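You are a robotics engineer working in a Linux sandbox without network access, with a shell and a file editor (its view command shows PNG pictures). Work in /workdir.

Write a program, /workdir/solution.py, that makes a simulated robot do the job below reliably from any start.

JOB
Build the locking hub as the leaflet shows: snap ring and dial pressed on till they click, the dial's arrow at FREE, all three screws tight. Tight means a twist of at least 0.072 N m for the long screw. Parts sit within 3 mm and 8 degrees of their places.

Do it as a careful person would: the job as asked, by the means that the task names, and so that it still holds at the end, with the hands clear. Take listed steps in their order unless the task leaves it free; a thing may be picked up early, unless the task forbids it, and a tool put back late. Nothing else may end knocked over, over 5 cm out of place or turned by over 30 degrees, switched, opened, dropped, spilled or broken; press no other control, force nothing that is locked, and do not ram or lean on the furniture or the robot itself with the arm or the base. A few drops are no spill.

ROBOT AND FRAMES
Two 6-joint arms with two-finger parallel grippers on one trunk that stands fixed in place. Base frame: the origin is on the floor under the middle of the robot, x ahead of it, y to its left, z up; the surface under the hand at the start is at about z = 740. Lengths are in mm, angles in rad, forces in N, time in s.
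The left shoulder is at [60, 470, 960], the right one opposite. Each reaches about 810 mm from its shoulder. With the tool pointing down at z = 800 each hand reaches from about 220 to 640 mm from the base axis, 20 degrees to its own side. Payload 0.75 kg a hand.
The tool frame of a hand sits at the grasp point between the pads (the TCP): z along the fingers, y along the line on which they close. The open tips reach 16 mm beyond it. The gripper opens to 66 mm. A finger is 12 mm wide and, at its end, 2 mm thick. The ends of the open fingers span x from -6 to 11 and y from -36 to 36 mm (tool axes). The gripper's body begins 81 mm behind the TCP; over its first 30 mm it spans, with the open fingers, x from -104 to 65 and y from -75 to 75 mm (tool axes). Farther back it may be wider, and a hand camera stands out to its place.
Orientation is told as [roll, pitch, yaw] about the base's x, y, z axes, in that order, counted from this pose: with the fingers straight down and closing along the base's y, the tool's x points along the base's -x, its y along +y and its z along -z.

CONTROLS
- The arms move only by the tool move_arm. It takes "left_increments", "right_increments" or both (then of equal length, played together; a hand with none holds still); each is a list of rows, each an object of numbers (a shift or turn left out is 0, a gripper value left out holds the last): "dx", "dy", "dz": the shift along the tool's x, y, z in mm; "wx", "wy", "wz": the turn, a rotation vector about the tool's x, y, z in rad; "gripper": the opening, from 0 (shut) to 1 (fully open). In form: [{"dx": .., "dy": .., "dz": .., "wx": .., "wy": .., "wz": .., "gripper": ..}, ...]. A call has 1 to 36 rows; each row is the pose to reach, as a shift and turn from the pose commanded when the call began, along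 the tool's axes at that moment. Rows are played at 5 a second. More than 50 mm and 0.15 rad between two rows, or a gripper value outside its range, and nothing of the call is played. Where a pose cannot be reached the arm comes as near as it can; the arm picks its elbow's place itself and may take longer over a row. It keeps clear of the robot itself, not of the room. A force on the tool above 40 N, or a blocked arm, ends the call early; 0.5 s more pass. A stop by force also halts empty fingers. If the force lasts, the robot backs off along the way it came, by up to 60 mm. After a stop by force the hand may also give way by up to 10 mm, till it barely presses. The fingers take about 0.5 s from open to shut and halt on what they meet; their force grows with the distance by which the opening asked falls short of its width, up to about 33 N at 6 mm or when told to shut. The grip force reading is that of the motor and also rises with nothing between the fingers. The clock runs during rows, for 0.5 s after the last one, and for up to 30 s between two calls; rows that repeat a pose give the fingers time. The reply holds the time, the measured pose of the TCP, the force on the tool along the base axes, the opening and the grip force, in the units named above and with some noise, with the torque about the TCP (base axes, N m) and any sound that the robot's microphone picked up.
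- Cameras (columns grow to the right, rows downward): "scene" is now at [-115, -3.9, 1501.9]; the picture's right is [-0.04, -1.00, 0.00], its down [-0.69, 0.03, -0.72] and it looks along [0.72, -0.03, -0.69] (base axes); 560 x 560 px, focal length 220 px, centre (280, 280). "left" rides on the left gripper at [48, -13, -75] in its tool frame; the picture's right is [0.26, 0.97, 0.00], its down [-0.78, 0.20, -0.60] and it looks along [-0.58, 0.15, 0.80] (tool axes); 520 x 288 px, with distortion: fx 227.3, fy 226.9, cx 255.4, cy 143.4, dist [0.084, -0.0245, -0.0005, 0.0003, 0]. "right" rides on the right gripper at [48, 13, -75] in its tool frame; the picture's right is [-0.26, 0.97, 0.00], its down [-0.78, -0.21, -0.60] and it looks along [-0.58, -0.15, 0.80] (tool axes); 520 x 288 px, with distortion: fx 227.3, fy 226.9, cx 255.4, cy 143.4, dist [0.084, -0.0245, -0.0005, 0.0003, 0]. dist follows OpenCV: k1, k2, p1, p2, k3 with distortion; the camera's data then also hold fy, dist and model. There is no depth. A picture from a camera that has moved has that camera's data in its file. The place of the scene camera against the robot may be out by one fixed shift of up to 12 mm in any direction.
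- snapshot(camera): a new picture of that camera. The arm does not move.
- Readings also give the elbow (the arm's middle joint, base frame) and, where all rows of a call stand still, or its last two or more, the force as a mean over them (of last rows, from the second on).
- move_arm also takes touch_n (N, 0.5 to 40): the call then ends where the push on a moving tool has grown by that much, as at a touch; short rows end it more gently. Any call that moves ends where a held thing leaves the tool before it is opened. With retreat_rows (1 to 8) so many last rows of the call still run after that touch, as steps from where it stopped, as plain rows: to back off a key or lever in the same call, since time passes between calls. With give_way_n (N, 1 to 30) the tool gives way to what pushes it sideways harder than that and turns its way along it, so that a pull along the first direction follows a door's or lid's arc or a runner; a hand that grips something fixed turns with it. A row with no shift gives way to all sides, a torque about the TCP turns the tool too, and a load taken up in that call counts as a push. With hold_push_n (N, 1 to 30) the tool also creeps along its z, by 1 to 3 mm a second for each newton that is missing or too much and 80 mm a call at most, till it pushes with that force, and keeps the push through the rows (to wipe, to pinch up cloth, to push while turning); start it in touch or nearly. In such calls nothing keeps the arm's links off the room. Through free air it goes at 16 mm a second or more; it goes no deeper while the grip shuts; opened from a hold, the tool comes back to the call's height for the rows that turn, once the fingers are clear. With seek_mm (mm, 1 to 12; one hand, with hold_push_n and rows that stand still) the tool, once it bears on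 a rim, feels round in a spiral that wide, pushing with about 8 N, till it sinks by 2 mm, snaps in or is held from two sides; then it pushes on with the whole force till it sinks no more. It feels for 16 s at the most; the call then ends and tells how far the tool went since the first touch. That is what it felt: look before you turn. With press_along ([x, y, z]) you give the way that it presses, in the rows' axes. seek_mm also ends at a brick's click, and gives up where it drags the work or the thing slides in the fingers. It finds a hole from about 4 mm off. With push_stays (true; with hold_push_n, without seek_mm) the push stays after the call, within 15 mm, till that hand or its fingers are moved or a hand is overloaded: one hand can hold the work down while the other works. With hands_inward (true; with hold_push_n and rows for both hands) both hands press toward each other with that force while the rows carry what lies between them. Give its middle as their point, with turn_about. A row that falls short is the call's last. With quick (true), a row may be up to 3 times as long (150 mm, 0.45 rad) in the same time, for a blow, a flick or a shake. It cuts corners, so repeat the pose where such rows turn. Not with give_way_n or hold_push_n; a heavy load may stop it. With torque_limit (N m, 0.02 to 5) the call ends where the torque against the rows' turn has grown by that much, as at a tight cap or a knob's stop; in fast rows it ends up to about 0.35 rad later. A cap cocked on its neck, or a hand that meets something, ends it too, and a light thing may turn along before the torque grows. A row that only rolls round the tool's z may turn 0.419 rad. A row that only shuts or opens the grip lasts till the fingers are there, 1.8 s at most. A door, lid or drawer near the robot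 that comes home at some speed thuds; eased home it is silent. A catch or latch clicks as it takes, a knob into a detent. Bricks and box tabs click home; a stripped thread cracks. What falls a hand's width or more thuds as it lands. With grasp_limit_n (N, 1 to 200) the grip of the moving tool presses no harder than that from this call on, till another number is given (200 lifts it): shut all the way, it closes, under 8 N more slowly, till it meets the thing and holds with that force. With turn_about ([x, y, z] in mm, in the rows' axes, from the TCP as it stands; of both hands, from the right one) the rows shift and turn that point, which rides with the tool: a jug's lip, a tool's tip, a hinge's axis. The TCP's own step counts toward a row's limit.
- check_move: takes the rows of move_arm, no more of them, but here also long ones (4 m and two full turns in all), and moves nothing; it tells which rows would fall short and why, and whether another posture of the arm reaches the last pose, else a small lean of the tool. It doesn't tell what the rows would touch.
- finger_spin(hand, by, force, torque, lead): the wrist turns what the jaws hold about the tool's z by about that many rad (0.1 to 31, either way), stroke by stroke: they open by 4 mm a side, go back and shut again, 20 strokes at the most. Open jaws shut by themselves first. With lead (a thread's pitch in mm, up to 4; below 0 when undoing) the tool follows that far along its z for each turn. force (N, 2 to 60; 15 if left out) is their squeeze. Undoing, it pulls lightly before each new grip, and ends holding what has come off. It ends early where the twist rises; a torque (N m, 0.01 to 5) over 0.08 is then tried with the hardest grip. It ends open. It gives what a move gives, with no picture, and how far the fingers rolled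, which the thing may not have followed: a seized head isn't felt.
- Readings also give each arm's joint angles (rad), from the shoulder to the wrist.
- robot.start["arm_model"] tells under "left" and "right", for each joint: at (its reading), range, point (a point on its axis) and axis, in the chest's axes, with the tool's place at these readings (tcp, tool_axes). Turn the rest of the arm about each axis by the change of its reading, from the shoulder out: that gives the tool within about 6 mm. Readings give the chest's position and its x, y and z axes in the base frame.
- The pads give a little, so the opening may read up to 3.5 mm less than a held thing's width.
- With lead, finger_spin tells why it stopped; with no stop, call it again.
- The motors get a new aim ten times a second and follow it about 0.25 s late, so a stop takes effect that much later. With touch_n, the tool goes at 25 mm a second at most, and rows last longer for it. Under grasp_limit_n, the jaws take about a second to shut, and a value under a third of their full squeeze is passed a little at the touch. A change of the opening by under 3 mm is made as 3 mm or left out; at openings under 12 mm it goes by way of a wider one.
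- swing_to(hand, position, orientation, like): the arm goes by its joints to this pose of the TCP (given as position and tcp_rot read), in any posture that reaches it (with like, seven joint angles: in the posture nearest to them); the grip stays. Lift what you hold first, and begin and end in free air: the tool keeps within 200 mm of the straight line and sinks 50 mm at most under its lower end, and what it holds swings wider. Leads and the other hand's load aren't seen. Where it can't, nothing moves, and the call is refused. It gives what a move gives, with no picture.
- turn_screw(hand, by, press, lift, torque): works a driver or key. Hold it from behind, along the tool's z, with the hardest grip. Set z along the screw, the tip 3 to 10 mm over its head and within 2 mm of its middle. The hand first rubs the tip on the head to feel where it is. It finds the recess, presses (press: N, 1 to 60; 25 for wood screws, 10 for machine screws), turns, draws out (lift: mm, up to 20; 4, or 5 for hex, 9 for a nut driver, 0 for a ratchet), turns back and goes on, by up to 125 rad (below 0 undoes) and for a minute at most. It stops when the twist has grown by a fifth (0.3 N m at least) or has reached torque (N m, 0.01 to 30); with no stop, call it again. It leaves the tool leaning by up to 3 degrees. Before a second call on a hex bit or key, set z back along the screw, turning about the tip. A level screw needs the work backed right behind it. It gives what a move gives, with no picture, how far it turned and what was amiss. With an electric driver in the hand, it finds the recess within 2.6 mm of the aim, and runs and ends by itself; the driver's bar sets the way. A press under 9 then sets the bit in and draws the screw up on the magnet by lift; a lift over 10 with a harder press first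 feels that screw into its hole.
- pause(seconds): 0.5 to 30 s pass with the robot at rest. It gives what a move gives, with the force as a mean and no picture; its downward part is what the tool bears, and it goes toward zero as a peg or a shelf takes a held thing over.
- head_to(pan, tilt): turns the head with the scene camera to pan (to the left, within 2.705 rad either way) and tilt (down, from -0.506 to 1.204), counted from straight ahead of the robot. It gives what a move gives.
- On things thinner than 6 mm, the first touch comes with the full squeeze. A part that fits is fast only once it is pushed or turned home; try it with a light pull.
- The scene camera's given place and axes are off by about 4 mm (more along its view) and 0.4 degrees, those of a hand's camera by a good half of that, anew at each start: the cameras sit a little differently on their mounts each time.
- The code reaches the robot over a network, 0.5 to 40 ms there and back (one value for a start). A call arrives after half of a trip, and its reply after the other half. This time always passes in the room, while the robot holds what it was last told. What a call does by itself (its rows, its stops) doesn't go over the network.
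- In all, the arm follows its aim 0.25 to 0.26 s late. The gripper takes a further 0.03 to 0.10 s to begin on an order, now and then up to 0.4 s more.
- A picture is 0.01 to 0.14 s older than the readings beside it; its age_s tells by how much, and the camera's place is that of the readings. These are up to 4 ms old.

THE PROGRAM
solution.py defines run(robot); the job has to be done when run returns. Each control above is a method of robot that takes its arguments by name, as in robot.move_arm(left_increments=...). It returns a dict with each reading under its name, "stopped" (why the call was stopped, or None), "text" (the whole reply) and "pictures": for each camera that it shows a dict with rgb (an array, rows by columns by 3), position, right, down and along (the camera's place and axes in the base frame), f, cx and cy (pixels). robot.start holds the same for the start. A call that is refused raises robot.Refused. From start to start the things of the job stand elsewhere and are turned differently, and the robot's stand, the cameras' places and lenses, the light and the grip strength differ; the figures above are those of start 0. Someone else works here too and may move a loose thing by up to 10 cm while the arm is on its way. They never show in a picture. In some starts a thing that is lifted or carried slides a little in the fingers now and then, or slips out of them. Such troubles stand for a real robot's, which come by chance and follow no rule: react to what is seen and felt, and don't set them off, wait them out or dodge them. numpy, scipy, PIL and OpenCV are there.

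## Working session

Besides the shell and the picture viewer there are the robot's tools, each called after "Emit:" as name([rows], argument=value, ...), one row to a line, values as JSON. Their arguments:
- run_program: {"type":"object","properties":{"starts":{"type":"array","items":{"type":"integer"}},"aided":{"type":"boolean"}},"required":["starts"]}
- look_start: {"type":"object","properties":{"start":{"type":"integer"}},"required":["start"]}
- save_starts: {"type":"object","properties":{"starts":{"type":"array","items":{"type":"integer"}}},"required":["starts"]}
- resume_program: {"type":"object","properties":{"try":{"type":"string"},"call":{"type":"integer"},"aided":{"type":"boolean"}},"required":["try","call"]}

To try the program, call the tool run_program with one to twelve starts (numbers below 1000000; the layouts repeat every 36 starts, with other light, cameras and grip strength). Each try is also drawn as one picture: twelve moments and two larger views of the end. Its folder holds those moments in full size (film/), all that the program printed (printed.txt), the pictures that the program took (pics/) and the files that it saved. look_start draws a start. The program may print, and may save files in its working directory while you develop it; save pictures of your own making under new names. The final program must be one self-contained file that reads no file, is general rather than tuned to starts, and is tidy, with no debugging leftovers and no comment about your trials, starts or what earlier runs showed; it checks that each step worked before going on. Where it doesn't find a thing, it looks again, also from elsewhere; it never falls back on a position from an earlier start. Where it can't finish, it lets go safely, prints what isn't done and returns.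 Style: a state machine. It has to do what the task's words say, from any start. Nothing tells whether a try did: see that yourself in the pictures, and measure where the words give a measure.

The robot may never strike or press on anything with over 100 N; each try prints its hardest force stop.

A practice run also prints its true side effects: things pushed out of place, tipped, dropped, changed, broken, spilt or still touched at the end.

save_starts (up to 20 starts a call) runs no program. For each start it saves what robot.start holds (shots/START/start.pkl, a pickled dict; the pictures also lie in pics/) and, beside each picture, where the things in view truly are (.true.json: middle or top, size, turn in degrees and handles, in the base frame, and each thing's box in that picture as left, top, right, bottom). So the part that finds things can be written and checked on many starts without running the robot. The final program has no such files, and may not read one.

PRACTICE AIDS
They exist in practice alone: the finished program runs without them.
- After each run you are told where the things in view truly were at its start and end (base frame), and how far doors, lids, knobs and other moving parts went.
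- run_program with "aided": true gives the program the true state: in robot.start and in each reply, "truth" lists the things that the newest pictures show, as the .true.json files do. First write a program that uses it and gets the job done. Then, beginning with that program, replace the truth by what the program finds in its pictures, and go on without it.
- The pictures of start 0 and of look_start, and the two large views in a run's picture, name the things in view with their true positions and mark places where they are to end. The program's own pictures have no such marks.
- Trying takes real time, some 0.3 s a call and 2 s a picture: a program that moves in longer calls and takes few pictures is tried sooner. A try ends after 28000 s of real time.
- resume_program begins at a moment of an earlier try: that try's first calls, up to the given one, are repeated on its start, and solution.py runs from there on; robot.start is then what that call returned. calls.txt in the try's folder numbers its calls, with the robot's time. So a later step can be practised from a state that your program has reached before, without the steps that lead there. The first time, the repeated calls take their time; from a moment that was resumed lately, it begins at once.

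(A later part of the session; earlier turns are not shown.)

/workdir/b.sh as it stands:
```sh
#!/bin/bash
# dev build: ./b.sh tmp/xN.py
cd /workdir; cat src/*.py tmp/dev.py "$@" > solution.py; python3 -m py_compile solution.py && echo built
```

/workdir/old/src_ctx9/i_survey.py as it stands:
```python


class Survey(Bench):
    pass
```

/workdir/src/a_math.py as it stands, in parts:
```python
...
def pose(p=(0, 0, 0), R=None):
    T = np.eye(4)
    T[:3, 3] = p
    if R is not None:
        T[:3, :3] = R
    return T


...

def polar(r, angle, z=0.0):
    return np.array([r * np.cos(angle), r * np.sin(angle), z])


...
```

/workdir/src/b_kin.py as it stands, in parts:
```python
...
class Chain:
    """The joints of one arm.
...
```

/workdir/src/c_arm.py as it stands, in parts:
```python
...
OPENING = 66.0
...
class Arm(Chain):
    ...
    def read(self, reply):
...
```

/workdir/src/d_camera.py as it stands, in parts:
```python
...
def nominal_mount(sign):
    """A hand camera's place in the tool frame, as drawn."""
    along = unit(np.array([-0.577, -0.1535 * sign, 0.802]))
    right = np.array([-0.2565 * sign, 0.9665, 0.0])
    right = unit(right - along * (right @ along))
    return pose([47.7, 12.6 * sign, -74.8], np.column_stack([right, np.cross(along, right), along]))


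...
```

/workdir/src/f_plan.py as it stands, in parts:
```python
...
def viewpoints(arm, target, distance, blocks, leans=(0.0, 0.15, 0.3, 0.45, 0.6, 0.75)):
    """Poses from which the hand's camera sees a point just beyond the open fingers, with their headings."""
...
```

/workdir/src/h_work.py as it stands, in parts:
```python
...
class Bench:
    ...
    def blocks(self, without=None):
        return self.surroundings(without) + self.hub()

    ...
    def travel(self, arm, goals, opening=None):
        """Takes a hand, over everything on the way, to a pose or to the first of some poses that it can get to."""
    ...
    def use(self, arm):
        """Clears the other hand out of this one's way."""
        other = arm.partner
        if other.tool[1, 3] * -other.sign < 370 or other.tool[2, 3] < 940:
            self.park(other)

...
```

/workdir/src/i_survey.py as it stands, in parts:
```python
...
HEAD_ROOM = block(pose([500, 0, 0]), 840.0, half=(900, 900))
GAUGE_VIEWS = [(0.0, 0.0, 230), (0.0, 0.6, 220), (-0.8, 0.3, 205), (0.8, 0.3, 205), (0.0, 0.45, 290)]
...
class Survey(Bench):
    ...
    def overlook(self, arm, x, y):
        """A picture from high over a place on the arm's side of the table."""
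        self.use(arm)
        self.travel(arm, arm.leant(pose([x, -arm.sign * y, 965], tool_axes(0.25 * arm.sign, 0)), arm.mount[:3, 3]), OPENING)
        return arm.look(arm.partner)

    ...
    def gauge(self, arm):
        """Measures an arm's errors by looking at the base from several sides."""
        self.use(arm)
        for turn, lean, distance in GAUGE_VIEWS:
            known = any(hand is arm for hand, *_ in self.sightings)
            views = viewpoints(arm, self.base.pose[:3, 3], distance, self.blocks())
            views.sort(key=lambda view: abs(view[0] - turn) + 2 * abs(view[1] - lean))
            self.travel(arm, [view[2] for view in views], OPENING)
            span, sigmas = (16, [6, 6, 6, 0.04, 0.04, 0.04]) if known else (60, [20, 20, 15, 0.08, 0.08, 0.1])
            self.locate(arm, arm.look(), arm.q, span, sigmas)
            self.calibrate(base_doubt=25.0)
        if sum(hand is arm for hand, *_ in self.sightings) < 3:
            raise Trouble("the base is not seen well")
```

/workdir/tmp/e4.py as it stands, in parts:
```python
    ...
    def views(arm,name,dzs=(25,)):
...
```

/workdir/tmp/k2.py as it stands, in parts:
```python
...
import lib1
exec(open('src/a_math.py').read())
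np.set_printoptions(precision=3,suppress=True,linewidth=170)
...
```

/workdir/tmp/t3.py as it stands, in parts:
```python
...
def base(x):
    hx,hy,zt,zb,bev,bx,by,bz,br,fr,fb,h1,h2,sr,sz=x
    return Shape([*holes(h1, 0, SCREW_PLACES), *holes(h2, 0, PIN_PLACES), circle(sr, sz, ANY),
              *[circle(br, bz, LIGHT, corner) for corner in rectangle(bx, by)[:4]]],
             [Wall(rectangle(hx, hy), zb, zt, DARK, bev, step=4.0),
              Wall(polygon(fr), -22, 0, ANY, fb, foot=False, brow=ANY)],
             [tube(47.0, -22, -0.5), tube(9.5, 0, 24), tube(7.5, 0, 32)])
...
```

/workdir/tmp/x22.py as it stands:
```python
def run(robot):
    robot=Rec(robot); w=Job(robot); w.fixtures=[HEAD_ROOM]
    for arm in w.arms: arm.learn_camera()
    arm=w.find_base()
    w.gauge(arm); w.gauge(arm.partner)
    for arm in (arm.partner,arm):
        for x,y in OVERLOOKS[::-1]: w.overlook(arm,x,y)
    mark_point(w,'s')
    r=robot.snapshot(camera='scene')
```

Emit:
run_program(starts=[0,1,2,5,6,8,10,11,13,14,17,18], aided=true)

```text
start 0: the program crashed; ended at 10 s after 13 calls; force stops 0; side effects: none; picture: runs/047_start0/film.png
truly, at the start (base frame, mm): dowel pin middle [429.0, 261.0, 765.0], turned 70.0 degrees; bronze thrust washer middle [386.0, 173.0, 766.0], turned -90.0 degrees; drive gear middle [331.0, 19.0, 750.0], turned -38.0 degrees; return spring middle [363.0, 305.0, 753.0], turned -169.0 degrees; hub body middle [412.0, -252.0, 757.0], turned -100.0 degrees; clutch ring middle [359.0, -393.0, 747.0], turned 104.0 degrees; nylon cam middle [481.0, -543.0, 753.0], turned -22.0 degrees; hub cover middle [598.0, -135.0, 750.0], turned -37.0 degrees; snap ring middle [381.0, 103.0, 767.0], turned -90.0 degrees; long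 screw middle [627.0, 186.0, 784.0], turned -76.0 degrees; long screw middle [637.0, 148.0, 784.0], turned -76.0 degrees; long screw middle [647.0, 109.0, 784.0], turned -76.0 degrees; hub dial middle [506.0, -432.0, 752.0], turned -170.0 degrees; gear board middle [421.0, 163.0, 753.0], turned -90.0 degrees; long screw holder middle [637.0, 148.0, 766.0], turned -76.0 degrees
truly, at the end (base frame, mm): dowel pin middle [466.0, 19.0, 753.0], turned -149.0 degrees; bronze thrust washer middle [386.0, 173.0, 766.0], turned -90.0 degrees; drive gear middle [331.0, 19.0, 750.0], turned -38.0 degrees; return spring middle [363.0, 305.0, 753.0], turned -169.0 degrees; hub body middle [412.0, -252.0, 757.0], turned -100.0 degrees; clutch ring middle [359.0, -393.0, 747.0], turned 104.0 degrees; nylon cam middle [481.0, -543.0, 753.0], turned -22.0 degrees; hub cover middle [598.0, -135.0, 750.0], turned -37.0 degrees; snap ring middle [381.0, 103.0, 767.0], turned -90.0 degrees; long screw middle [647.0, 109.0, 784.0], turned -76.0 degrees; hub dial middle [506.0, -432.0, 752.0], turned -170.0 degrees; gear board middle [421.0, 163.0, 753.0], turned -90.0 degrees; long screw holder middle [637.0, 148.0, 766.0], turned -76.0 degrees; stubby screwdriver middle [605.0, -362.0, 794.0], turned -63.0 degrees; screwdriver holder middle [602.0, -360.0, 760.0], turned -56.0 degrees; hub leaflet middle [848.0, -37.0, 873.0], turned -89.0 degrees
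Traceback (most recent call last):
  File "solution.py", line 2008, in run
    w.gauge(arm); w.gauge(arm.partner)
    ~~~~~~~^^^^^
  File "solution.py", line 1409, in gauge
    self.travel(arm, [view[2] for view in views], OPENING)
    ~~~~~~~~~~~^^^^^^^^^^^^^^^^^^^^^^^^^^^^^^^^^^^^^^^^^^^
  File "solution.py", line 1183, in travel
    T, narrow, path = first
    ^^^^^^^^^^^^^^^
TypeError: cannot unpack non-iterable NoneType object

start 1: the program crashed; ended at 35 s after 30 calls; force stops 0; side effects: none; picture: runs/047_start1/film.png
truly, at the start (base frame, mm): dowel pin middle [433.0, 255.0, 744.0], turned -178.0 degrees; dowel pin middle [436.0, 504.0, 753.0], turned 111.0 degrees; bronze thrust washer middle [320.0, 378.0, 766.0], turned -89.0 degrees; drive gear middle [278.0, 482.0, 756.0], turned 124.0 degrees; return spring middle [487.0, 460.0, 753.0], turned 73.0 degrees; hub body middle [346.0, 5.0, 757.0], turned -169.0 degrees; clutch ring middle [303.0, -130.0, 747.0], turned 70.0 degrees; nylon cam middle [373.0, -269.0, 753.0], turned 86.0 degrees; hub cover middle [500.0, -16.0, 750.0], turned 90.0 degrees; long screw middle [538.0, 214.0, 784.0], turned -94.0 degrees; long screw middle [535.0, 174.0, 784.0], turned -94.0 degrees; hub dial middle [577.0, -116.0, 752.0], turned 77.0 degrees; gear board middle [355.0, 368.0, 753.0], turned -89.0 degrees; long screw holder middle [538.0, 214.0, 766.0], turned -94.0 degrees; stubby screwdriver middle [658.0, -155.0, 794.0], turned -109.0 degrees; screwdriver holder middle [657.0, -151.0, 760.0], turned -102.0 degrees
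truly, at the end (base frame, mm): dowel pin middle [433.0, 255.0, 744.0], turned -178.0 degrees; bronze thrust washer middle [320.0, 378.0, 766.0], turned -89.0 degrees; drive gear middle [278.0, 482.0, 756.0], turned 124.0 degrees; return spring middle [487.0, 460.0, 753.0], turned 73.0 degrees; hub body middle [346.0, 5.0, 757.0], turned -169.0 degrees; clutch ring middle [303.0, -130.0, 747.0], turned 70.0 degrees; nylon cam middle [373.0, -269.0, 753.0], turned 86.0 degrees; hub cover middle [500.0, -16.0, 750.0], turned 90.0 degrees; long screw middle [542.0, 254.0, 784.0], turned -94.0 degrees; long screw middle [538.0, 214.0, 784.0], turned -94.0 degrees; long screw middle [535.0, 174.0, 784.0], turned -94.0 degrees; hub dial middle [577.0, -116.0, 752.0], turned 77.0 degrees; gear board middle [355.0, 368.0, 753.0], turned -89.0 degrees; long screw holder middle [538.0, 214.0, 766.0], turned -94.0 degrees; hub leaflet middle [717.0, 162.0, 873.0], turned -96.0 degrees; stubby screwdriver middle [658.0, -155.0, 794.0], turned -109.0 degrees
Traceback (most recent call last):
  File "solution.py", line 2008, in run
    w.gauge(arm); w.gauge(arm.partner)
                  ~~~~~~~^^^^^^^^^^^^^
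  File "solution.py", line 1409, in gauge
    self.travel(arm, [view[2] for view in views], OPENING)
    ~~~~~~~~~~~^^^^^^^^^^^^^^^^^^^^^^^^^^^^^^^^^^^^^^^^^^^
  File "solution.py", line 1183, in travel
    T, narrow, path = first
    ^^^^^^^^^^^^^^^
TypeError: cannot unpack non-iterable NoneType object

start 2: the program crashed; ended at 36 s after 32 calls; force stops 0; side effects: none; picture: runs/047_start2/film.png
truly, at the start (base frame, mm): dowel pin middle [393.0, 91.0, 761.0], turned 17.0 degrees; dowel pin middle [602.0, 339.0, 753.0], turned 128.0 degrees; bronze thrust washer middle [304.0, 326.0, 766.0], turned -90.0 degrees; drive gear middle [332.0, 462.0, 750.0], turned 33.0 degrees; return spring middle [310.0, 24.0, 753.0], turned -15.0 degrees; hub body middle [314.0, 142.0, 757.0], turned 170.0 degrees; clutch ring middle [381.0, -191.0, 747.0], turned -105.0 degrees; nylon cam middle [369.0, -295.0, 753.0], turned -64.0 degrees; hub cover middle [560.0, 71.0, 750.0], turned 133.0 degrees; snap ring middle [299.0, 256.0, 767.0], turned -90.0 degrees; long screw middle [522.0, 193.0, 784.0], turned -89.0 degrees; hub dial middle [487.0, -211.0, 752.0], turned -167.0 degrees; stubby screwdriver middle [515.0, -96.0, 794.0], turned -66.0 degrees; screwdriver holder middle [512.0, -93.0, 760.0], turned -59.0 degrees; gear board middle [339.0, 316.0, 753.0], turned -90.0 degrees; long screw holder middle [522.0, 233.0, 766.0], turned -89.0 degrees
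truly, at the end (base frame, mm): dowel pin middle [393.0, 91.0, 761.0], turned 17.0 degrees; dowel pin middle [602.0, 339.0, 753.0], turned 128.0 degrees; bronze thrust washer middle [304.0, 326.0, 766.0], turned -90.0 degrees; drive gear middle [332.0, 462.0, 750.0], turned 33.0 degrees; return spring middle [310.0, 24.0, 753.0], turned -15.0 degrees; hub body middle [314.0, 142.0, 757.0], turned 170.0 degrees; clutch ring middle [381.0, -191.0, 747.0], turned -105.0 degrees; nylon cam middle [369.0, -295.0, 753.0], turned -64.0 degrees; hub cover middle [560.0, 71.0, 750.0], turned 133.0 degrees; snap ring middle [299.0, 256.0, 767.0], turned -90.0 degrees; long screw middle [521.0, 273.0, 784.0], turned -89.0 degrees; long screw middle [522.0, 233.0, 784.0], turned -89.0 degrees; long screw middle [522.0, 193.0, 784.0], turned -89.0 degrees; hub dial middle [487.0, -211.0, 752.0], turned -167.0 degrees; stubby screwdriver middle [515.0, -96.0, 794.0], turned -66.0 degrees; screwdriver holder middle [512.0, -93.0, 760.0], turned -59.0 degrees
Traceback (most recent call last):
  File "solution.py", line 2008, in run
    w.gauge(arm); w.gauge(arm.partner)
                  ~~~~~~~^^^^^^^^^^^^^
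  File "solution.py", line 1409, in gauge
    self.travel(arm, [view[2] for view in views], OPENING)
    ~~~~~~~~~~~^^^^^^^^^^^^^^^^^^^^^^^^^^^^^^^^^^^^^^^^^^^
  File "solution.py", line 1183, in travel
    T, narrow, path = first
    ^^^^^^^^^^^^^^^
TypeError: cannot unpack non-iterable NoneType object

start 5: the program crashed; ended at 11 s after 15 calls; force stops 0; side effects: none; picture: runs/047_start5/film.png
truly, at the start (base frame, mm): dowel pin middle [387.0, 155.0, 765.0], turned 27.0 degrees; dowel pin middle [299.0, 250.0, 744.0], turned 54.0 degrees; bronze thrust washer middle [389.0, 285.0, 766.0], turned -126.0 degrees; drive gear middle [387.0, -8.0, 750.0], turned 160.0 degrees; return spring middle [338.0, 67.0, 753.0], turned 167.0 degrees; hub body middle [404.0, -150.0, 757.0], turned 47.0 degrees; clutch ring middle [441.0, -341.0, 747.0], turned 169.0 degrees; nylon cam middle [471.0, -481.0, 753.0], turned -26.0 degrees; hub cover middle [621.0, -44.0, 750.0], turned -118.0 degrees; snap ring middle [344.0, 231.0, 767.0], turned -126.0 degrees; long screw middle [634.0, 207.0, 784.0], turned -97.0 degrees; long screw middle [629.0, 167.0, 784.0], turned -97.0 degrees; long screw middle [624.0, 127.0, 784.0], turned -97.0 degrees; hub dial middle [525.0, -211.0, 752.0], turned -157.0 degrees; gear board middle [412.0, 257.0, 753.0], turned -126.0 degrees; stubby screwdriver middle [616.0, -228.0, 794.0], turned -111.0 degrees
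truly, at the end (base frame, mm): bronze thrust washer middle [389.0, 285.0, 766.0], turned -126.0 degrees; drive gear middle [387.0, -8.0, 750.0], turned 160.0 degrees; return spring middle [338.0, 67.0, 753.0], turned 167.0 degrees; hub body middle [404.0, -150.0, 757.0], turned 47.0 degrees; clutch ring middle [441.0, -341.0, 747.0], turned 169.0 degrees; nylon cam middle [471.0, -481.0, 753.0], turned -26.0 degrees; hub cover middle [621.0, -44.0, 750.0], turned -118.0 degrees; snap ring middle [344.0, 231.0, 767.0], turned -126.0 degrees; long screw middle [624.0, 127.0, 784.0], turned -97.0 degrees; hub dial middle [525.0, -211.0, 752.0], turned -157.0 degrees; long screw holder middle [629.0, 167.0, 766.0], turned -97.0 degrees; gear board middle [412.0, 257.0, 753.0], turned -126.0 degrees; stubby screwdriver middle [616.0, -228.0, 794.0], turned -111.0 degrees; screwdriver holder middle [616.0, -224.0, 760.0], turned -104.0 degrees; hub leaflet middle [829.0, -13.0, 873.0], turned -84.0 degrees
Traceback (most recent call last):
  File "solution.py", line 2008, in run
    w.gauge(arm); w.gauge(arm.partner)
    ~~~~~~~^^^^^
  File "solution.py", line 1409, in gauge
    self.travel(arm, [view[2] for view in views], OPENING)
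    ~~~~~~~~~~~^^^^^^^^^^^^^^^^^^^^^^^^^^^^^^^^^^^^^^^^^^^
  File "solution.py", line 1183, in travel
    T, narrow, path = first
    ^^^^^^^^^^^^^^^
TypeError: cannot unpack non-iterable NoneType object

start 6: the program crashed; ended at 12 s after 15 calls; force stops 0; side effects: none; picture: runs/047_start6/film.png
truly, at the start (base frame, mm): dowel pin middle [571.0, 341.0, 753.0], turned 38.0 degrees; dowel pin middle [428.0, 141.0, 753.0], turned 19.0 degrees; bronze thrust washer middle [412.0, 257.0, 766.0], turned -77.0 degrees; drive gear middle [389.0, 34.0, 750.0], turned -22.0 degrees; return spring middle [470.0, 33.0, 758.0], turned 87.0 degrees; hub body middle [467.0, -82.0, 757.0], turned -79.0 degrees; clutch ring middle [405.0, -249.0, 747.0], turned 48.0 degrees; nylon cam middle [513.0, -414.0, 753.0], turned -52.0 degrees; hub cover middle [609.0, -81.0, 750.0], turned -101.0 degrees; snap ring middle [423.0, 187.0, 767.0], turned -77.0 degrees; long screw middle [614.0, 274.0, 784.0], turned -101.0 degrees; long screw middle [606.0, 235.0, 784.0], turned -101.0 degrees; long screw middle [598.0, 196.0, 784.0], turned -101.0 degrees; hub dial middle [589.0, -192.0, 752.0], turned -97.0 degrees; gear board middle [448.0, 255.0, 753.0], turned -77.0 degrees; long screw holder middle [606.0, 235.0, 766.0], turned -101.0 degrees
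truly, at the end (base frame, mm): bronze thrust washer middle [412.0, 257.0, 766.0], turned -77.0 degrees; drive gear middle [389.0, 34.0, 750.0], turned -22.0 degrees; return spring middle [470.0, 33.0, 758.0], turned 87.0 degrees; hub body middle [467.0, -82.0, 757.0], turned -79.0 degrees; clutch ring middle [405.0, -249.0, 747.0], turned 48.0 degrees; nylon cam middle [513.0, -414.0, 753.0], turned -52.0 degrees; hub cover middle [609.0, -81.0, 750.0], turned -101.0 degrees; snap ring middle [423.0, 187.0, 767.0], turned -77.0 degrees; long screw middle [598.0, 196.0, 784.0], turned -101.0 degrees; hub dial middle [589.0, -192.0, 752.0], turned -97.0 degrees; long screw holder middle [606.0, 235.0, 766.0], turned -101.0 degrees; gear board middle [448.0, 255.0, 753.0], turned -77.0 degrees; stubby screwdriver middle [600.0, -280.0, 794.0], turned -57.0 degrees; screwdriver holder middle [596.0, -278.0, 760.0], turned -50.0 degrees; hub leaflet middle [868.0, -56.0, 873.0], turned -86.0 degrees
Traceback (most recent call last):
  File "solution.py", line 2008, in run
    w.gauge(arm); w.gauge(arm.partner)
    ~~~~~~~^^^^^
  File "solution.py", line 1409, in gauge
    self.travel(arm, [view[2] for view in views], OPENING)
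    ~~~~~~~~~~~^^^^^^^^^^^^^^^^^^^^^^^^^^^^^^^^^^^^^^^^^^^
  File "solution.py", line 1183, in travel
    T, narrow, path = first
    ^^^^^^^^^^^^^^^
TypeError: cannot unpack non-iterable NoneType object

start 8: the program crashed; ended at 35 s after 34 calls; force stops 0; side effects: none; picture: runs/047_start8/film.png
truly, at the start (base frame, mm): bronze thrust washer middle [334.0, 277.0, 766.0], turned -90.0 degrees; drive gear middle [517.0, 61.0, 755.0], turned -114.0 degrees; return spring middle [317.0, 7.0, 753.0], turned 43.0 degrees; hub body middle [405.0, -356.0, 757.0], turned 6.0 degrees; clutch ring middle [314.0, -126.0, 747.0], turned 176.0 degrees; nylon cam middle [530.0, -25.0, 753.0], turned -77.0 degrees; hub cover middle [422.0, -93.0, 750.0], turned 10.0 degrees; snap ring middle [329.0, 207.0, 767.0], turned -90.0 degrees; long screw middle [557.0, 281.0, 784.0], turned -109.0 degrees; long screw middle [544.0, 244.0, 784.0], turned -109.0 degrees; long screw middle [531.0, 206.0, 784.0], turned -109.0 degrees; hub dial middle [385.0, -251.0, 752.0], turned -118.0 degrees; stubby screwdriver middle [584.0, -175.0, 794.0], turned -93.0 degrees; screwdriver holder middle [583.0, -171.0, 760.0], turned -87.0 degrees; gear board middle [369.0, 266.0, 753.0], turned -90.0 degrees; long screw holder middle [544.0, 244.0, 766.0], turned -109.0 degrees
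truly, at the end (base frame, mm): dowel pin middle [511.0, 138.0, 753.0], turned 159.0 degrees; bronze thrust washer middle [334.0, 277.0, 766.0], turned -90.0 degrees; drive gear middle [517.0, 61.0, 755.0], turned -114.0 degrees; return spring middle [317.0, 7.0, 753.0], turned 43.0 degrees; hub body middle [405.0, -356.0, 757.0], turned 6.0 degrees; clutch ring middle [314.0, -126.0, 747.0], turned 176.0 degrees; nylon cam middle [530.0, -25.0, 753.0], turned -77.0 degrees; hub cover middle [422.0, -93.0, 750.0], turned 10.0 degrees; snap ring middle [329.0, 207.0, 767.0], turned -90.0 degrees; long screw middle [557.0, 281.0, 784.0], turned -109.0 degrees; long screw middle [544.0, 244.0, 784.0], turned -109.0 degrees; long screw middle [531.0, 206.0, 784.0], turned -109.0 degrees; hub dial middle [385.0, -251.0, 752.0], turned -118.0 degrees; stubby screwdriver middle [584.0, -175.0, 794.0], turned -93.0 degrees; gear board middle [369.0, 266.0, 753.0], turned -90.0 degrees; screwdriver holder middle [583.0, -171.0, 760.0], turned -87.0 degrees
Traceback (most recent call last):
  File "solution.py", line 2008, in run
    w.gauge(arm); w.gauge(arm.partner)
                  ~~~~~~~^^^^^^^^^^^^^
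  File "solution.py", line 1409, in gauge
    self.travel(arm, [view[2] for view in views], OPENING)
    ~~~~~~~~~~~^^^^^^^^^^^^^^^^^^^^^^^^^^^^^^^^^^^^^^^^^^^
  File "solution.py", line 1183, in travel
    T, narrow, path = first
    ^^^^^^^^^^^^^^^
TypeError: cannot unpack non-iterable NoneType object

start 10: the program crashed; ended at 37 s after 31 calls; force stops 0; side effects: none; picture: runs/047_start10/film.png
truly, at the start (base frame, mm): dowel pin middle [452.0, 330.0, 765.0], turned -114.0 degrees; bronze thrust washer middle [351.0, 308.0, 766.0], turned -89.0 degrees; drive gear middle [472.0, 261.0, 758.0], turned 168.0 degrees; return spring middle [415.0, 413.0, 761.0], turned 180.0 degrees; hub body middle [379.0, 2.0, 757.0], turned -21.0 degrees; clutch ring middle [350.0, -187.0, 747.0], turned -99.0 degrees; nylon cam middle [372.0, -356.0, 753.0], turned -25.0 degrees; hub cover middle [603.0, 8.0, 750.0], turned -79.0 degrees; long screw middle [605.0, 263.0, 784.0], turned -72.0 degrees; long screw middle [617.0, 225.0, 784.0], turned -72.0 degrees; hub dial middle [538.0, -198.0, 752.0], turned -103.0 degrees; gear board middle [387.0, 299.0, 753.0], turned -89.0 degrees; stubby screwdriver middle [555.0, -277.0, 794.0], turned -97.0 degrees; screwdriver holder middle [554.0, -273.0, 760.0], turned -90.0 degrees; long screw holder middle [617.0, 225.0, 766.0], turned -72.0 degrees
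truly, at the end (base frame, mm): bronze thrust washer middle [351.0, 308.0, 766.0], turned -89.0 degrees; drive gear middle [472.0, 261.0, 758.0], turned 168.0 degrees; return spring middle [415.0, 413.0, 761.0], turned 180.0 degrees; hub body middle [379.0, 2.0, 757.0], turned -21.0 degrees; clutch ring middle [350.0, -187.0, 747.0], turned -99.0 degrees; nylon cam middle [372.0, -356.0, 753.0], turned -25.0 degrees; hub cover middle [603.0, 8.0, 750.0], turned -79.0 degrees; snap ring middle [348.0, 238.0, 767.0], turned -89.0 degrees; long screw middle [605.0, 263.0, 784.0], turned -72.0 degrees; long screw middle [617.0, 225.0, 784.0], turned -72.0 degrees; long screw middle [629.0, 187.0, 784.0], turned -72.0 degrees; hub dial middle [538.0, -198.0, 752.0], turned -103.0 degrees; gear board middle [387.0, 299.0, 753.0], turned -89.0 degrees; long screw holder middle [617.0, 225.0, 766.0], turned -72.0 degrees; stubby screwdriver middle [555.0, -277.0, 794.0], turned -97.0 degrees; screwdriver holder middle [554.0, -273.0, 760.0], turned -90.0 degrees
Traceback (most recent call last):
  File "solution.py", line 2008, in run
    w.gauge(arm); w.gauge(arm.partner)
                  ~~~~~~~^^^^^^^^^^^^^
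  File "solution.py", line 1409, in gauge
    self.travel(arm, [view[2] for view in views], OPENING)
    ~~~~~~~~~~~^^^^^^^^^^^^^^^^^^^^^^^^^^^^^^^^^^^^^^^^^^^
  File "solution.py", line 1183, in travel
    T, narrow, path = first
    ^^^^^^^^^^^^^^^
TypeError: cannot unpack non-iterable NoneType object

start 11: the program crashed; ended at 34 s after 30 calls; force stops 0; side effects: none; picture: runs/047_start11/film.png
truly, at the start (base frame, mm): dowel pin middle [392.0, 68.0, 753.0], turned -169.0 degrees; bronze thrust washer middle [378.0, 340.0, 766.0], turned -65.0 degrees; drive gear middle [422.0, 158.0, 754.0], turned -118.0 degrees; return spring middle [623.0, 53.0, 753.0], turned -135.0 degrees; hub body middle [396.0, -41.0, 757.0], turned 21.0 degrees; clutch ring middle [391.0, -192.0, 747.0], turned -42.0 degrees; nylon cam middle [355.0, -328.0, 753.0], turned 0.0 degrees; hub cover middle [519.0, -357.0, 750.0], turned -6.0 degrees; snap ring middle [403.0, 274.0, 767.0], turned -65.0 degrees; long screw middle [610.0, 281.0, 784.0], turned -94.0 degrees; long screw middle [607.0, 241.0, 784.0], turned -94.0 degrees; long screw middle [604.0, 201.0, 784.0], turned -94.0 degrees; hub dial middle [551.0, -72.0, 752.0], turned -125.0 degrees; gear board middle [414.0, 346.0, 753.0], turned -65.0 degrees; stubby screwdriver middle [627.0, -194.0, 794.0], turned -83.0 degrees; long screw holder middle [607.0, 241.0, 766.0], turned -94.0 degrees
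truly, at the end (base frame, mm): dowel pin middle [392.0, 68.0, 753.0], turned -169.0 degrees; dowel pin middle [358.0, 187.0, 753.0], turned 59.0 degrees; bronze thrust washer middle [378.0, 340.0, 766.0], turned -65.0 degrees; drive gear middle [422.0, 158.0, 754.0], turned -118.0 degrees; return spring middle [623.0, 53.0, 753.0], turned -135.0 degrees; hub body middle [396.0, -41.0, 757.0], turned 21.0 degrees; clutch ring middle [391.0, -192.0, 747.0], turned -42.0 degrees; nylon cam middle [355.0, -328.0, 753.0], turned 0.0 degrees; hub cover middle [519.0, -357.0, 750.0], turned -6.0 degrees; snap ring middle [403.0, 274.0, 767.0], turned -65.0 degrees; long screw middle [610.0, 281.0, 784.0], turned -94.0 degrees; long screw middle [607.0, 241.0, 784.0], turned -94.0 degrees; long screw middle [604.0, 201.0, 784.0], turned -94.0 degrees; hub dial middle [551.0, -72.0, 752.0], turned -125.0 degrees; gear board middle [414.0, 346.0, 753.0], turned -65.0 degrees; stubby screwdriver middle [627.0, -194.0, 794.0], turned -83.0 degrees
Traceback (most recent call last):
  File "solution.py", line 2008, in run
    w.gauge(arm); w.gauge(arm.partner)
                  ~~~~~~~^^^^^^^^^^^^^
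  File "solution.py", line 1409, in gauge
    self.travel(arm, [view[2] for view in views], OPENING)
    ~~~~~~~~~~~^^^^^^^^^^^^^^^^^^^^^^^^^^^^^^^^^^^^^^^^^^^
  File "solution.py", line 1183, in travel
    T, narrow, path = first
    ^^^^^^^^^^^^^^^
TypeError: cannot unpack non-iterable NoneType object

start 13: the program crashed; ended at 10 s after 13 calls; force stops 0; side effects: none; picture: runs/047_start13/film.png
truly, at the start (base frame, mm): dowel pin middle [530.0, 38.0, 753.0], turned -26.0 degrees; dowel pin middle [281.0, 178.0, 753.0], turned -174.0 degrees; bronze thrust washer middle [362.0, 134.0, 766.0], turned -85.0 degrees; drive gear middle [482.0, 151.0, 757.0], turned 65.0 degrees; return spring middle [345.0, -109.0, 753.0], turned 7.0 degrees; hub body middle [385.0, -296.0, 757.0], turned 18.0 degrees; clutch ring middle [378.0, -467.0, 747.0], turned -54.0 degrees; nylon cam middle [619.0, -522.0, 753.0], turned 5.0 degrees; hub cover middle [589.0, -184.0, 750.0], turned 150.0 degrees; snap ring middle [362.0, 64.0, 767.0], turned -85.0 degrees; long screw middle [566.0, 215.0, 784.0], turned -93.0 degrees; long screw middle [563.0, 175.0, 784.0], turned -93.0 degrees; long screw middle [561.0, 135.0, 784.0], turned -93.0 degrees; hub dial middle [487.0, -433.0, 752.0], turned 59.0 degrees; gear board middle [397.0, 127.0, 753.0], turned -85.0 degrees; long screw holder middle [563.0, 175.0, 766.0], turned -93.0 degrees
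truly, at the end (base frame, mm): dowel pin middle [530.0, 38.0, 753.0], turned -26.0 degrees; bronze thrust washer middle [362.0, 134.0, 766.0], turned -85.0 degrees; drive gear middle [482.0, 151.0, 757.0], turned 65.0 degrees; return spring middle [345.0, -109.0, 753.0], turned 7.0 degrees; hub body middle [385.0, -296.0, 757.0], turned 18.0 degrees; clutch ring middle [378.0, -467.0, 747.0], turned -54.0 degrees; nylon cam middle [619.0, -522.0, 753.0], turned 5.0 degrees; hub cover middle [589.0, -184.0, 750.0], turned 150.0 degrees; snap ring middle [362.0, 64.0, 767.0], turned -85.0 degrees; hub dial middle [487.0, -433.0, 752.0], turned 59.0 degrees; gear board middle [397.0, 127.0, 753.0], turned -85.0 degrees; long screw holder middle [563.0, 175.0, 766.0], turned -93.0 degrees; stubby screwdriver middle [617.0, -400.0, 794.0], turned -117.0 degrees; hub leaflet middle [821.0, -48.0, 873.0], turned -82.0 degrees; screwdriver holder middle [617.0, -395.0, 760.0], turned -111.0 degrees
Traceback (most recent call last):
  File "solution.py", line 2008, in run
    w.gauge(arm); w.gauge(arm.partner)
    ~~~~~~~^^^^^
  File "solution.py", line 1409, in gauge
    self.travel(arm, [view[2] for view in views], OPENING)
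    ~~~~~~~~~~~^^^^^^^^^^^^^^^^^^^^^^^^^^^^^^^^^^^^^^^^^^^
  File "solution.py", line 1183, in travel
    T, narrow, path = first
    ^^^^^^^^^^^^^^^
TypeError: cannot unpack non-iterable NoneType object

start 14: the program crashed; ended at 34 s after 30 calls; force stops 0; side effects: none; picture: runs/047_start14/film.png
truly, at the start (base frame, mm): dowel pin middle [672.0, 249.0, 753.0], turned 105.0 degrees; dowel pin middle [402.0, 471.0, 753.0], turned -23.0 degrees; bronze thrust washer middle [364.0, 381.0, 766.0], turned -100.0 degrees; drive gear middle [440.0, 152.0, 757.0], turned 25.0 degrees; return spring middle [465.0, 279.0, 763.0], turned 168.0 degrees; hub body middle [390.0, -65.0, 757.0], turned 92.0 degrees; clutch ring middle [323.0, -289.0, 747.0], turned -115.0 degrees; nylon cam middle [326.0, -173.0, 753.0], turned 142.0 degrees; hub cover middle [558.0, -67.0, 750.0], turned 0.0 degrees; snap ring middle [348.0, 313.0, 767.0], turned -100.0 degrees; long screw middle [578.0, 329.0, 784.0], turned -88.0 degrees; long screw middle [579.0, 289.0, 784.0], turned -88.0 degrees; long screw middle [581.0, 249.0, 784.0], turned -88.0 degrees; hub dial middle [559.0, -267.0, 752.0], turned 65.0 degrees; stubby screwdriver middle [480.0, -192.0, 794.0], turned -95.0 degrees; screwdriver holder middle [479.0, -187.0, 760.0], turned -88.0 degrees
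truly, at the end (base frame, mm): dowel pin middle [672.0, 249.0, 753.0], turned 105.0 degrees; dowel pin middle [402.0, 471.0, 753.0], turned -23.0 degrees; bronze thrust washer middle [364.0, 381.0, 766.0], turned -100.0 degrees; drive gear middle [440.0, 152.0, 757.0], turned 25.0 degrees; return spring middle [465.0, 279.0, 763.0], turned 168.0 degrees; hub body middle [390.0, -65.0, 757.0], turned 92.0 degrees; clutch ring middle [323.0, -289.0, 747.0], turned -115.0 degrees; nylon cam middle [326.0, -173.0, 753.0], turned 142.0 degrees; hub cover middle [558.0, -67.0, 750.0], turned 0.0 degrees; long screw middle [578.0, 329.0, 784.0], turned -88.0 degrees; long screw middle [579.0, 289.0, 784.0], turned -88.0 degrees; long screw middle [581.0, 249.0, 784.0], turned -88.0 degrees; hub dial middle [559.0, -267.0, 752.0], turned 65.0 degrees; stubby screwdriver middle [480.0, -192.0, 794.0], turned -95.0 degrees; screwdriver holder middle [479.0, -187.0, 760.0], turned -88.0 degrees; gear board middle [397.0, 366.0, 753.0], turned -100.0 degrees
Traceback (most recent call last):
  File "solution.py", line 2008, in run
    w.gauge(arm); w.gauge(arm.partner)
                  ~~~~~~~^^^^^^^^^^^^^
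  File "solution.py", line 1409, in gauge
    self.travel(arm, [view[2] for view in views], OPENING)
    ~~~~~~~~~~~^^^^^^^^^^^^^^^^^^^^^^^^^^^^^^^^^^^^^^^^^^^
  File "solution.py", line 1183, in travel
    T, narrow, path = first
    ^^^^^^^^^^^^^^^
TypeError: cannot unpack non-iterable NoneType object

start 17: the program crashed; ended at 41 s after 37 calls; force stops 0; side effects: none; picture: runs/047_start17/film.png
truly, at the start (base frame, mm): dowel pin middle [275.0, 312.0, 753.0], turned 34.0 degrees; bronze thrust washer middle [365.0, 186.0, 766.0], turned -87.0 degrees; drive gear middle [375.0, 29.0, 750.0], turned -59.0 degrees; return spring middle [322.0, -128.0, 753.0], turned -138.0 degrees; hub body middle [446.0, -332.0, 757.0], turned 140.0 degrees; clutch ring middle [267.0, -260.0, 747.0], turned -75.0 degrees; nylon cam middle [331.0, -523.0, 753.0], turned 68.0 degrees; hub cover middle [572.0, -41.0, 750.0], turned -45.0 degrees; snap ring middle [364.0, 116.0, 767.0], turned -87.0 degrees; long screw middle [595.0, 174.0, 784.0], turned -85.0 degrees; long screw middle [598.0, 134.0, 784.0], turned -85.0 degrees; long screw middle [601.0, 95.0, 784.0], turned -85.0 degrees; hub dial middle [491.0, -189.0, 752.0], turned 104.0 degrees; stubby screwdriver middle [581.0, -252.0, 794.0], turned -64.0 degrees; gear board middle [401.0, 178.0, 753.0], turned -87.0 degrees; screwdriver holder middle [578.0, -250.0, 760.0], turned -58.0 degrees
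truly, at the end (base frame, mm): dowel pin middle [325.0, -72.0, 753.0], turned 62.0 degrees; bronze thrust washer middle [365.0, 186.0, 766.0], turned -87.0 degrees; drive gear middle [375.0, 29.0, 750.0], turned -59.0 degrees; return spring middle [322.0, -128.0, 753.0], turned -138.0 degrees; hub body middle [446.0, -332.0, 757.0], turned 140.0 degrees; clutch ring middle [267.0, -260.0, 747.0], turned -75.0 degrees; nylon cam middle [331.0, -523.0, 753.0], turned 68.0 degrees; hub cover middle [572.0, -41.0, 750.0], turned -45.0 degrees; snap ring middle [364.0, 116.0, 767.0], turned -87.0 degrees; long screw middle [601.0, 95.0, 784.0], turned -85.0 degrees; hub dial middle [491.0, -189.0, 752.0], turned 104.0 degrees; gear board middle [401.0, 178.0, 753.0], turned -87.0 degrees; long screw holder middle [598.0, 134.0, 766.0], turned -85.0 degrees; stubby screwdriver middle [581.0, -252.0, 794.0], turned -64.0 degrees; screwdriver holder middle [578.0, -250.0, 760.0], turned -58.0 degrees; hub leaflet middle [783.0, -68.0, 873.0], turned -92.0 degrees
Traceback (most recent call last):
  File "solution.py", line 2008, in run
    w.gauge(arm); w.gauge(arm.partner)
                  ~~~~~~~^^^^^^^^^^^^^
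  File "solution.py", line 1409, in gauge
    self.travel(arm, [view[2] for view in views], OPENING)
    ~~~~~~~~~~~^^^^^^^^^^^^^^^^^^^^^^^^^^^^^^^^^^^^^^^^^^^
  File "solution.py", line 1183, in travel
    T, narrow, path = first
    ^^^^^^^^^^^^^^^
TypeError: cannot unpack non-iterable NoneType object

start 18: the program crashed; ended at 38 s after 35 calls; force stops 0; side effects: none; picture: runs/047_start18/film.png
truly, at the start (base frame, mm): dowel pin middle [345.0, 29.0, 753.0], turned 165.0 degrees; bronze thrust washer middle [356.0, 249.0, 766.0], turned -92.0 degrees; drive gear middle [291.0, 210.0, 750.0], turned 117.0 degrees; return spring middle [475.0, 74.0, 757.0], turned 106.0 degrees; hub body middle [391.0, -132.0, 757.0], turned -72.0 degrees; clutch ring middle [413.0, -278.0, 747.0], turned 83.0 degrees; nylon cam middle [341.0, -490.0, 753.0], turned 129.0 degrees; hub cover middle [539.0, -137.0, 750.0], turned 177.0 degrees; snap ring middle [348.0, 179.0, 767.0], turned -92.0 degrees; long screw middle [578.0, 201.0, 784.0], turned -89.0 degrees; hub dial middle [522.0, -268.0, 752.0], turned 168.0 degrees; gear board middle [391.0, 238.0, 753.0], turned -92.0 degrees; long screw holder middle [579.0, 161.0, 766.0], turned -89.0 degrees
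truly, at the end (base frame, mm): bronze thrust washer middle [356.0, 249.0, 766.0], turned -92.0 degrees; drive gear middle [291.0, 210.0, 750.0], turned 117.0 degrees; return spring middle [475.0, 74.0, 757.0], turned 106.0 degrees; hub body middle [391.0, -132.0, 757.0], turned -72.0 degrees; clutch ring middle [413.0, -278.0, 747.0], turned 83.0 degrees; nylon cam middle [341.0, -490.0, 753.0], turned 129.0 degrees; hub cover middle [539.0, -137.0, 750.0], turned 177.0 degrees; snap ring middle [348.0, 179.0, 767.0], turned -92.0 degrees; long screw middle [578.0, 201.0, 784.0], turned -89.0 degrees; long screw middle [579.0, 161.0, 784.0], turned -89.0 degrees; long screw middle [579.0, 121.0, 784.0], turned -89.0 degrees; hub dial middle [522.0, -268.0, 752.0], turned 168.0 degrees; long screw holder middle [579.0, 161.0, 766.0], turned -89.0 degrees; gear board middle [391.0, 238.0, 753.0], turned -92.0 degrees; stubby screwdriver middle [631.0, -351.0, 794.0], turned -94.0 degrees; screwdriver holder middle [630.0, -347.0, 760.0], turned -88.0 degrees
Traceback (most recent call last):
  File "solution.py", line 2008, in run
    w.gauge(arm); w.gauge(arm.partner)
                  ~~~~~~~^^^^^^^^^^^^^
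  File "solution.py", line 1409, in gauge
    self.travel(arm, [view[2] for view in views], OPENING)
    ~~~~~~~~~~~^^^^^^^^^^^^^^^^^^^^^^^^^^^^^^^^^^^^^^^^^^^
  File "solution.py", line 1183, in travel
    T, narrow, path = first
    ^^^^^^^^^^^^^^^
TypeError: cannot unpack non-iterable NoneType object
```

```bash
cd /workdir && cut -c1-200 runs/047_start1/dbg.txt | head -30; for d in runs/047_*; do echo $d $(grep -c . $d/dbg.txt) $(grep "base pic" $d/dbg.txt | cut -c1-70) $(grep "hub " $d/dbg.txt | awk '{print $6}') $(grep calibrated $d/dbg.txt | tail -1 | awk '{print $4,$(NF-1),$NF}') $(grep "==" $d/dbg.txt); done
```

```text
mount left 0.98
mount right 0.98
base pic 2 score 0.90 [446.77 124.83 769.29  -0.01  -0.51  -2.63]
  hub left pic 3 score 0.93 [-1.96  7.57 -1.49  0.41  0.06 -0.04]
  calibrated 1 rms 0.01 [ 0.15 -0.11 -0.19  0.52 -0.24 -0.03  0.17 -0.44  0.23] [ 0.  0. -0.  0.  0. -0. -0. -0. -0.] [445.12 129.11]
  hub left pic 4 score 0.89 [-0.96 -1.17  0.12  0.23 -0.39 -0.15]
  calibrated 2 rms 0.94 [-0.12 -0.2  -0.18  1.45 -0.03 -0.59  0.18  0.07 -0.01] [ 0. -0. -0. -0. -0. -0. -0. -0. -0.] [443.35 128.47]
  hub left pic 5 score 0.90 [-1.31  1.71 -0.04 -0.18  0.58 -0.13]
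  calibrated 3 rms 1.05 [ 0.2  -0.74  0.53  0.88 -0.4   4.56 -0.02 -0.24 -0.62] [ 0.  0.  0.  0. -0.  0.  0. -0. -0.] [443.56 130.82]
  hub left pic 6 score 0.93 [-0.23 -0.25 -0.35 -0.48 -0.18  0.01]
  calibrated 4 rms 1.06 [ 0.08 -0.87  0.72  0.73 -0.24  4.66  0.01 -0.15 -0.46] [-0.  0. -0.  0.  0.  0.  0.  0.  0.] [443.41 132.32]
  hub left pic 7 score 0.85 [ 0.13 -0.93 -2.53 -0.33 -0.09 -0.23]
  calibrated 5 rms 1.20 [-0.02  0.13  0.99  1.   -1.43  4.56 -0.02  0.05  5.03] [ 0. -0.  0.  0. -0. -0.  0.  0. -0.] [443.63 131.79]
  hub right pic 8 score 0.85 [ 2.92  2.04 -5.96 -1.41 -1.41  1.74]
  calibrated 6 rms 1.09 [-0.64  0.13  0.99  1.   -1.44  4.57 -0.08  0.92  5.04] [-0.77 -0.52 -0.4   3.03  0.12  1.24 -0.13 -1.26  0.97] [445.68 135.08]
runs/047_start0 5 base pic 2 score 0.93 [507.5 -63.72 768.61 0.85 -2.63 -0.61] 0.86 0.55 [496.52 -66.45]
runs/047_start1 15 base pic 2 score 0.90 [446.77 124.83 769.29 -0.01 -0.51 -2.63] 0.93 0.89 0.90 0.93 0.85 0.85 1.09 [445.68 135.08]
runs/047_start10 15 base pic 2 score 0.91 [490.49 88.87 756.77 1.65 1.85 -1.85] 0.94 0.89 0.94 0.92 0.87 0.88 1.17 [505.82 88.67]
runs/047_start11 15 base pic 2 score 0.85 [497.86 88.82 767.69 0.29 -0.49 1.19] 0.92 0.88 0.92 0.90 0.76 0.87 2.62 [494.8 85.32]
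runs/047_start13 5 base pic 2 score 0.91 [501.16 -87.84 780.76 -1.7 -3.52 -2.61] 0.88 6.04 [494.76 -78.09]
runs/047_start14 15 base pic 2 score 0.86 [496.91 81.09 769.32 -1.66 -0.75 1.94] 0.91 0.90 0.91 0.87 0.82 0.83 1.24 [493. 86.19]
runs/047_start17 18 base pic 2 score 0.41 [541.85 -73.69 766.33 -2.57 1.76 -2.51] base pic 3 score 0.92 [433.8 -64.96 760.63 0.98 2.86 -0.45] 0.94 0.90 0.94 0.96 0.86 0.93 0.92 0.82 [445.93 -65.68]
runs/047_start18 17 base pic 2 score 0.78 [500.54 -5.04 764.94 -0.89 0.37 2.85] 0.86 0.78 0.83 0.83 0.81 0.90 0.89 0.68 [498.78 -10.02]
runs/047_start2 17 base pic 2 score 0.92 [446.89 95.17 764.94 0.54 0.14 2.63] 0.94 0.92 0.95 0.95 0.88 0.92 0.91 0.66 [442.39 86.98]
runs/047_start5 7 base pic 2 score 0.89 [505.49 -1.04 766.71 -0.5 -0.09 4.43] 0.91 0.93 0.32 [500.03 -9.12]
runs/047_start6 7 base pic 2 score 0.88 [559.62 21.54 784.68 2.59 -5. -3.81] 0.89 0.88 0.30 21.6 ]
runs/047_start8 17 base pic 2 score 0.86 [440.8 31.12 765.27 -1.04 0.01 0.15] 0.86 0.84 0.79 0.80 0.76 0.87 0.86 1.22 [445.63 35.97]
```

```bash
cd /workdir && python3 - <<'E'
s=open('src/i_survey.py').read()
s=s.replace('''        self.use(arm)
        for turn, lean, distance in GAUGE_VIEWS:
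''','''        self.use(arm)
        for wish in GAUGE_VIEWS:
''').replace('''            views = viewpoints(arm, self.base.pose[:3, 3], distance, self.blocks())
            views.sort(key=lambda view: abs(view[0] - turn) + 2 * abs(view[1] - lean))
            self.travel(arm, [view[2] for view in views], OPENING)
''','''            views = [(abs(np.array([turn, lean, distance]) - wish) @ [1, 2, 0.012], T) for distance in range(180, 331, 30)
                     for turn, lean, T in viewpoints(arm, self.base.pose[:3, 3], distance, self.blocks())]
            self.travel(arm, ranked(views), OPENING)
''')
open('src/i_survey.py','w').write(s)
s=open('src/a_math.py').read()
s=s.replace('''def polar(''','''def ranked(options):
    """The choices of (cost, choice) pairs, the cheapest first."""
    return [choice for _, choice in sorted(options, key=lambda option: option[0])]


def polar(''')
open('src/a_math.py','w').write(s)
E
cat > tmp/t1.py <<'E'
exec(open('/workdir/tmp/env.py').read())
for side in ('left','right'):
  c=Chain(side); c.mount=nominal_mount(c.sign)
  for b in ((497,-68),(440,142),(555,37),(560,-40),(560,140),(505,-72)):
    out=[]
    allv=[(np.array([t,l,d]),T) for d in range(180,331,30) for t,l,T in viewpoints(c,np.r_[b,770.],d,[HEAD_ROOM])]
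    for wish in GAUGE_VIEWS:
        r=ranked([(abs(v-wish)@[1,2,.012],v) for v,T in allv]); out.append(r[0] if r else None)
    print(side,b,len(allv),*out)
E
python3 tmp/t1.py
```

```text
left (497, -68) 92 [ -0.    0.3 240. ] [ -0.    0.3 240. ] [ -0.6   0.3 240. ] [  0.6   0.3 240. ] [ -0.     0.45 300.  ]
left (440, 142) 245 [ -0.   0. 240.] [ -0.    0.3 240. ] [ -0.8    0.15 210.  ] [  0.8    0.15 210.  ] [ -0.     0.45 300.  ]
left (555, 37) 131 [ -0.     0.15 240.  ] [ -0.    0.3 240. ] [ -0.8   0.3 240. ] [  0.8   0.3 240. ] [ -0.     0.45 300.  ]
left (560, -40) 70 [ -0.    0.3 240. ] [ -0.    0.3 240. ] [ -0.4   0.3 240. ] [  0.4   0.3 240. ] [ -0.     0.45 300.  ]
left (560, 140) 225 [ -0.   0. 240.] [ -0.    0.3 240. ] [ -0.8    0.15 210.  ] [  0.8    0.15 210.  ] [ -0.     0.45 300.  ]
left (505, -72) 84 [ -0.    0.3 240. ] [ -0.    0.3 240. ] [ -0.6   0.3 240. ] [  0.4   0.3 240. ] [ -0.     0.45 300.  ]
right (497, -68) 232 [ -0.   0. 240.] [ -0.    0.3 240. ] [ -0.8    0.15 210.  ] [  0.8    0.15 210.  ] [ -0.     0.45 300.  ]
right (440, 142) 65 [ -0.    0.3 240. ] [ -0.    0.3 240. ] [ -0.2   0.3 240. ] [  0.4   0.3 240. ] [ -0.     0.45 300.  ]
right (555, 37) 78 [ -0.    0.3 240. ] [ -0.    0.3 240. ] [ -0.4   0.3 240. ] [  0.6   0.3 240. ] [ -0.     0.45 300.  ]
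right (560, -40) 131 [ -0.     0.15 240.  ] [ -0.    0.3 240. ] [ -0.8   0.3 240. ] [  0.8   0.3 240. ] [ -0.     0.45 300.  ]
right (560, 140) 29 [ -0.     0.45 270.  ] [ -0.     0.45 270.  ] [ -0.2    0.45 270.  ] [  0.4    0.45 270.  ] [ -0.     0.45 300.  ]
right (505, -72) 230 [ -0.   0. 240.] [ -0.    0.3 240. ] [ -0.8    0.15 210.  ] [  0.8    0.15 210.  ] [ -0.     0.45 300.  ]
```

```bash
cd /workdir && sed -i 's/^GAUGE_VIEWS = .*/GAUGE_VIEWS = [(0.0, 0.0, 210), (-0.8, 0.3, 210), (0.8, 0.3, 210), (0.0, 0.45, 300)]/' src/i_survey.py && ./b.sh tmp/x22.py
```

```text
built
```

Emit:
run_program(starts=[1], aided=true)

```text
start 1: the program ran to its end; ended at 74 s after 74 calls; force stops 0; side effects: none; picture: runs/048_start1/film.png
truly, at the start (base frame, mm): dowel pin middle [433.0, 255.0, 744.0], turned -178.0 degrees; dowel pin middle [436.0, 504.0, 753.0], turned 111.0 degrees; bronze thrust washer middle [320.0, 378.0, 766.0], turned -89.0 degrees; drive gear middle [278.0, 482.0, 756.0], turned 124.0 degrees; return spring middle [487.0, 460.0, 753.0], turned 73.0 degrees; hub body middle [346.0, 5.0, 757.0], turned -169.0 degrees; clutch ring middle [303.0, -130.0, 747.0], turned 70.0 degrees; nylon cam middle [373.0, -269.0, 753.0], turned 86.0 degrees; hub cover middle [500.0, -16.0, 750.0], turned 90.0 degrees; long screw middle [538.0, 214.0, 784.0], turned -94.0 degrees; long screw middle [535.0, 174.0, 784.0], turned -94.0 degrees; hub dial middle [577.0, -116.0, 752.0], turned 77.0 degrees; gear board middle [355.0, 368.0, 753.0], turned -89.0 degrees; long screw holder middle [538.0, 214.0, 766.0], turned -94.0 degrees; stubby screwdriver middle [658.0, -155.0, 794.0], turned -109.0 degrees; screwdriver holder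 middle [657.0, -151.0, 760.0], turned -102.0 degrees
truly, at the end (base frame, mm): dowel pin middle [433.0, 255.0, 744.0], turned -178.0 degrees; dowel pin middle [436.0, 504.0, 753.0], turned 111.0 degrees; bronze thrust washer middle [320.0, 378.0, 766.0], turned -89.0 degrees; drive gear middle [278.0, 482.0, 756.0], turned 124.0 degrees; return spring middle [487.0, 460.0, 753.0], turned 73.0 degrees; hub body middle [346.0, 5.0, 757.0], turned -169.0 degrees; clutch ring middle [303.0, -130.0, 747.0], turned 70.0 degrees; nylon cam middle [373.0, -269.0, 753.0], turned 86.0 degrees; hub cover middle [500.0, -16.0, 750.0], turned 90.0 degrees; snap ring middle [316.0, 308.0, 767.0], turned -89.0 degrees; long screw middle [542.0, 254.0, 784.0], turned -94.0 degrees; long screw middle [538.0, 214.0, 784.0], turned -94.0 degrees; long screw middle [535.0, 174.0, 784.0], turned -94.0 degrees; hub dial middle [577.0, -116.0, 752.0], turned 77.0 degrees; gear board middle [355.0, 368.0, 753.0], turned -89.0 degrees; long screw holder middle [538.0, 214.0, 766.0], turned -94.0 degrees
```

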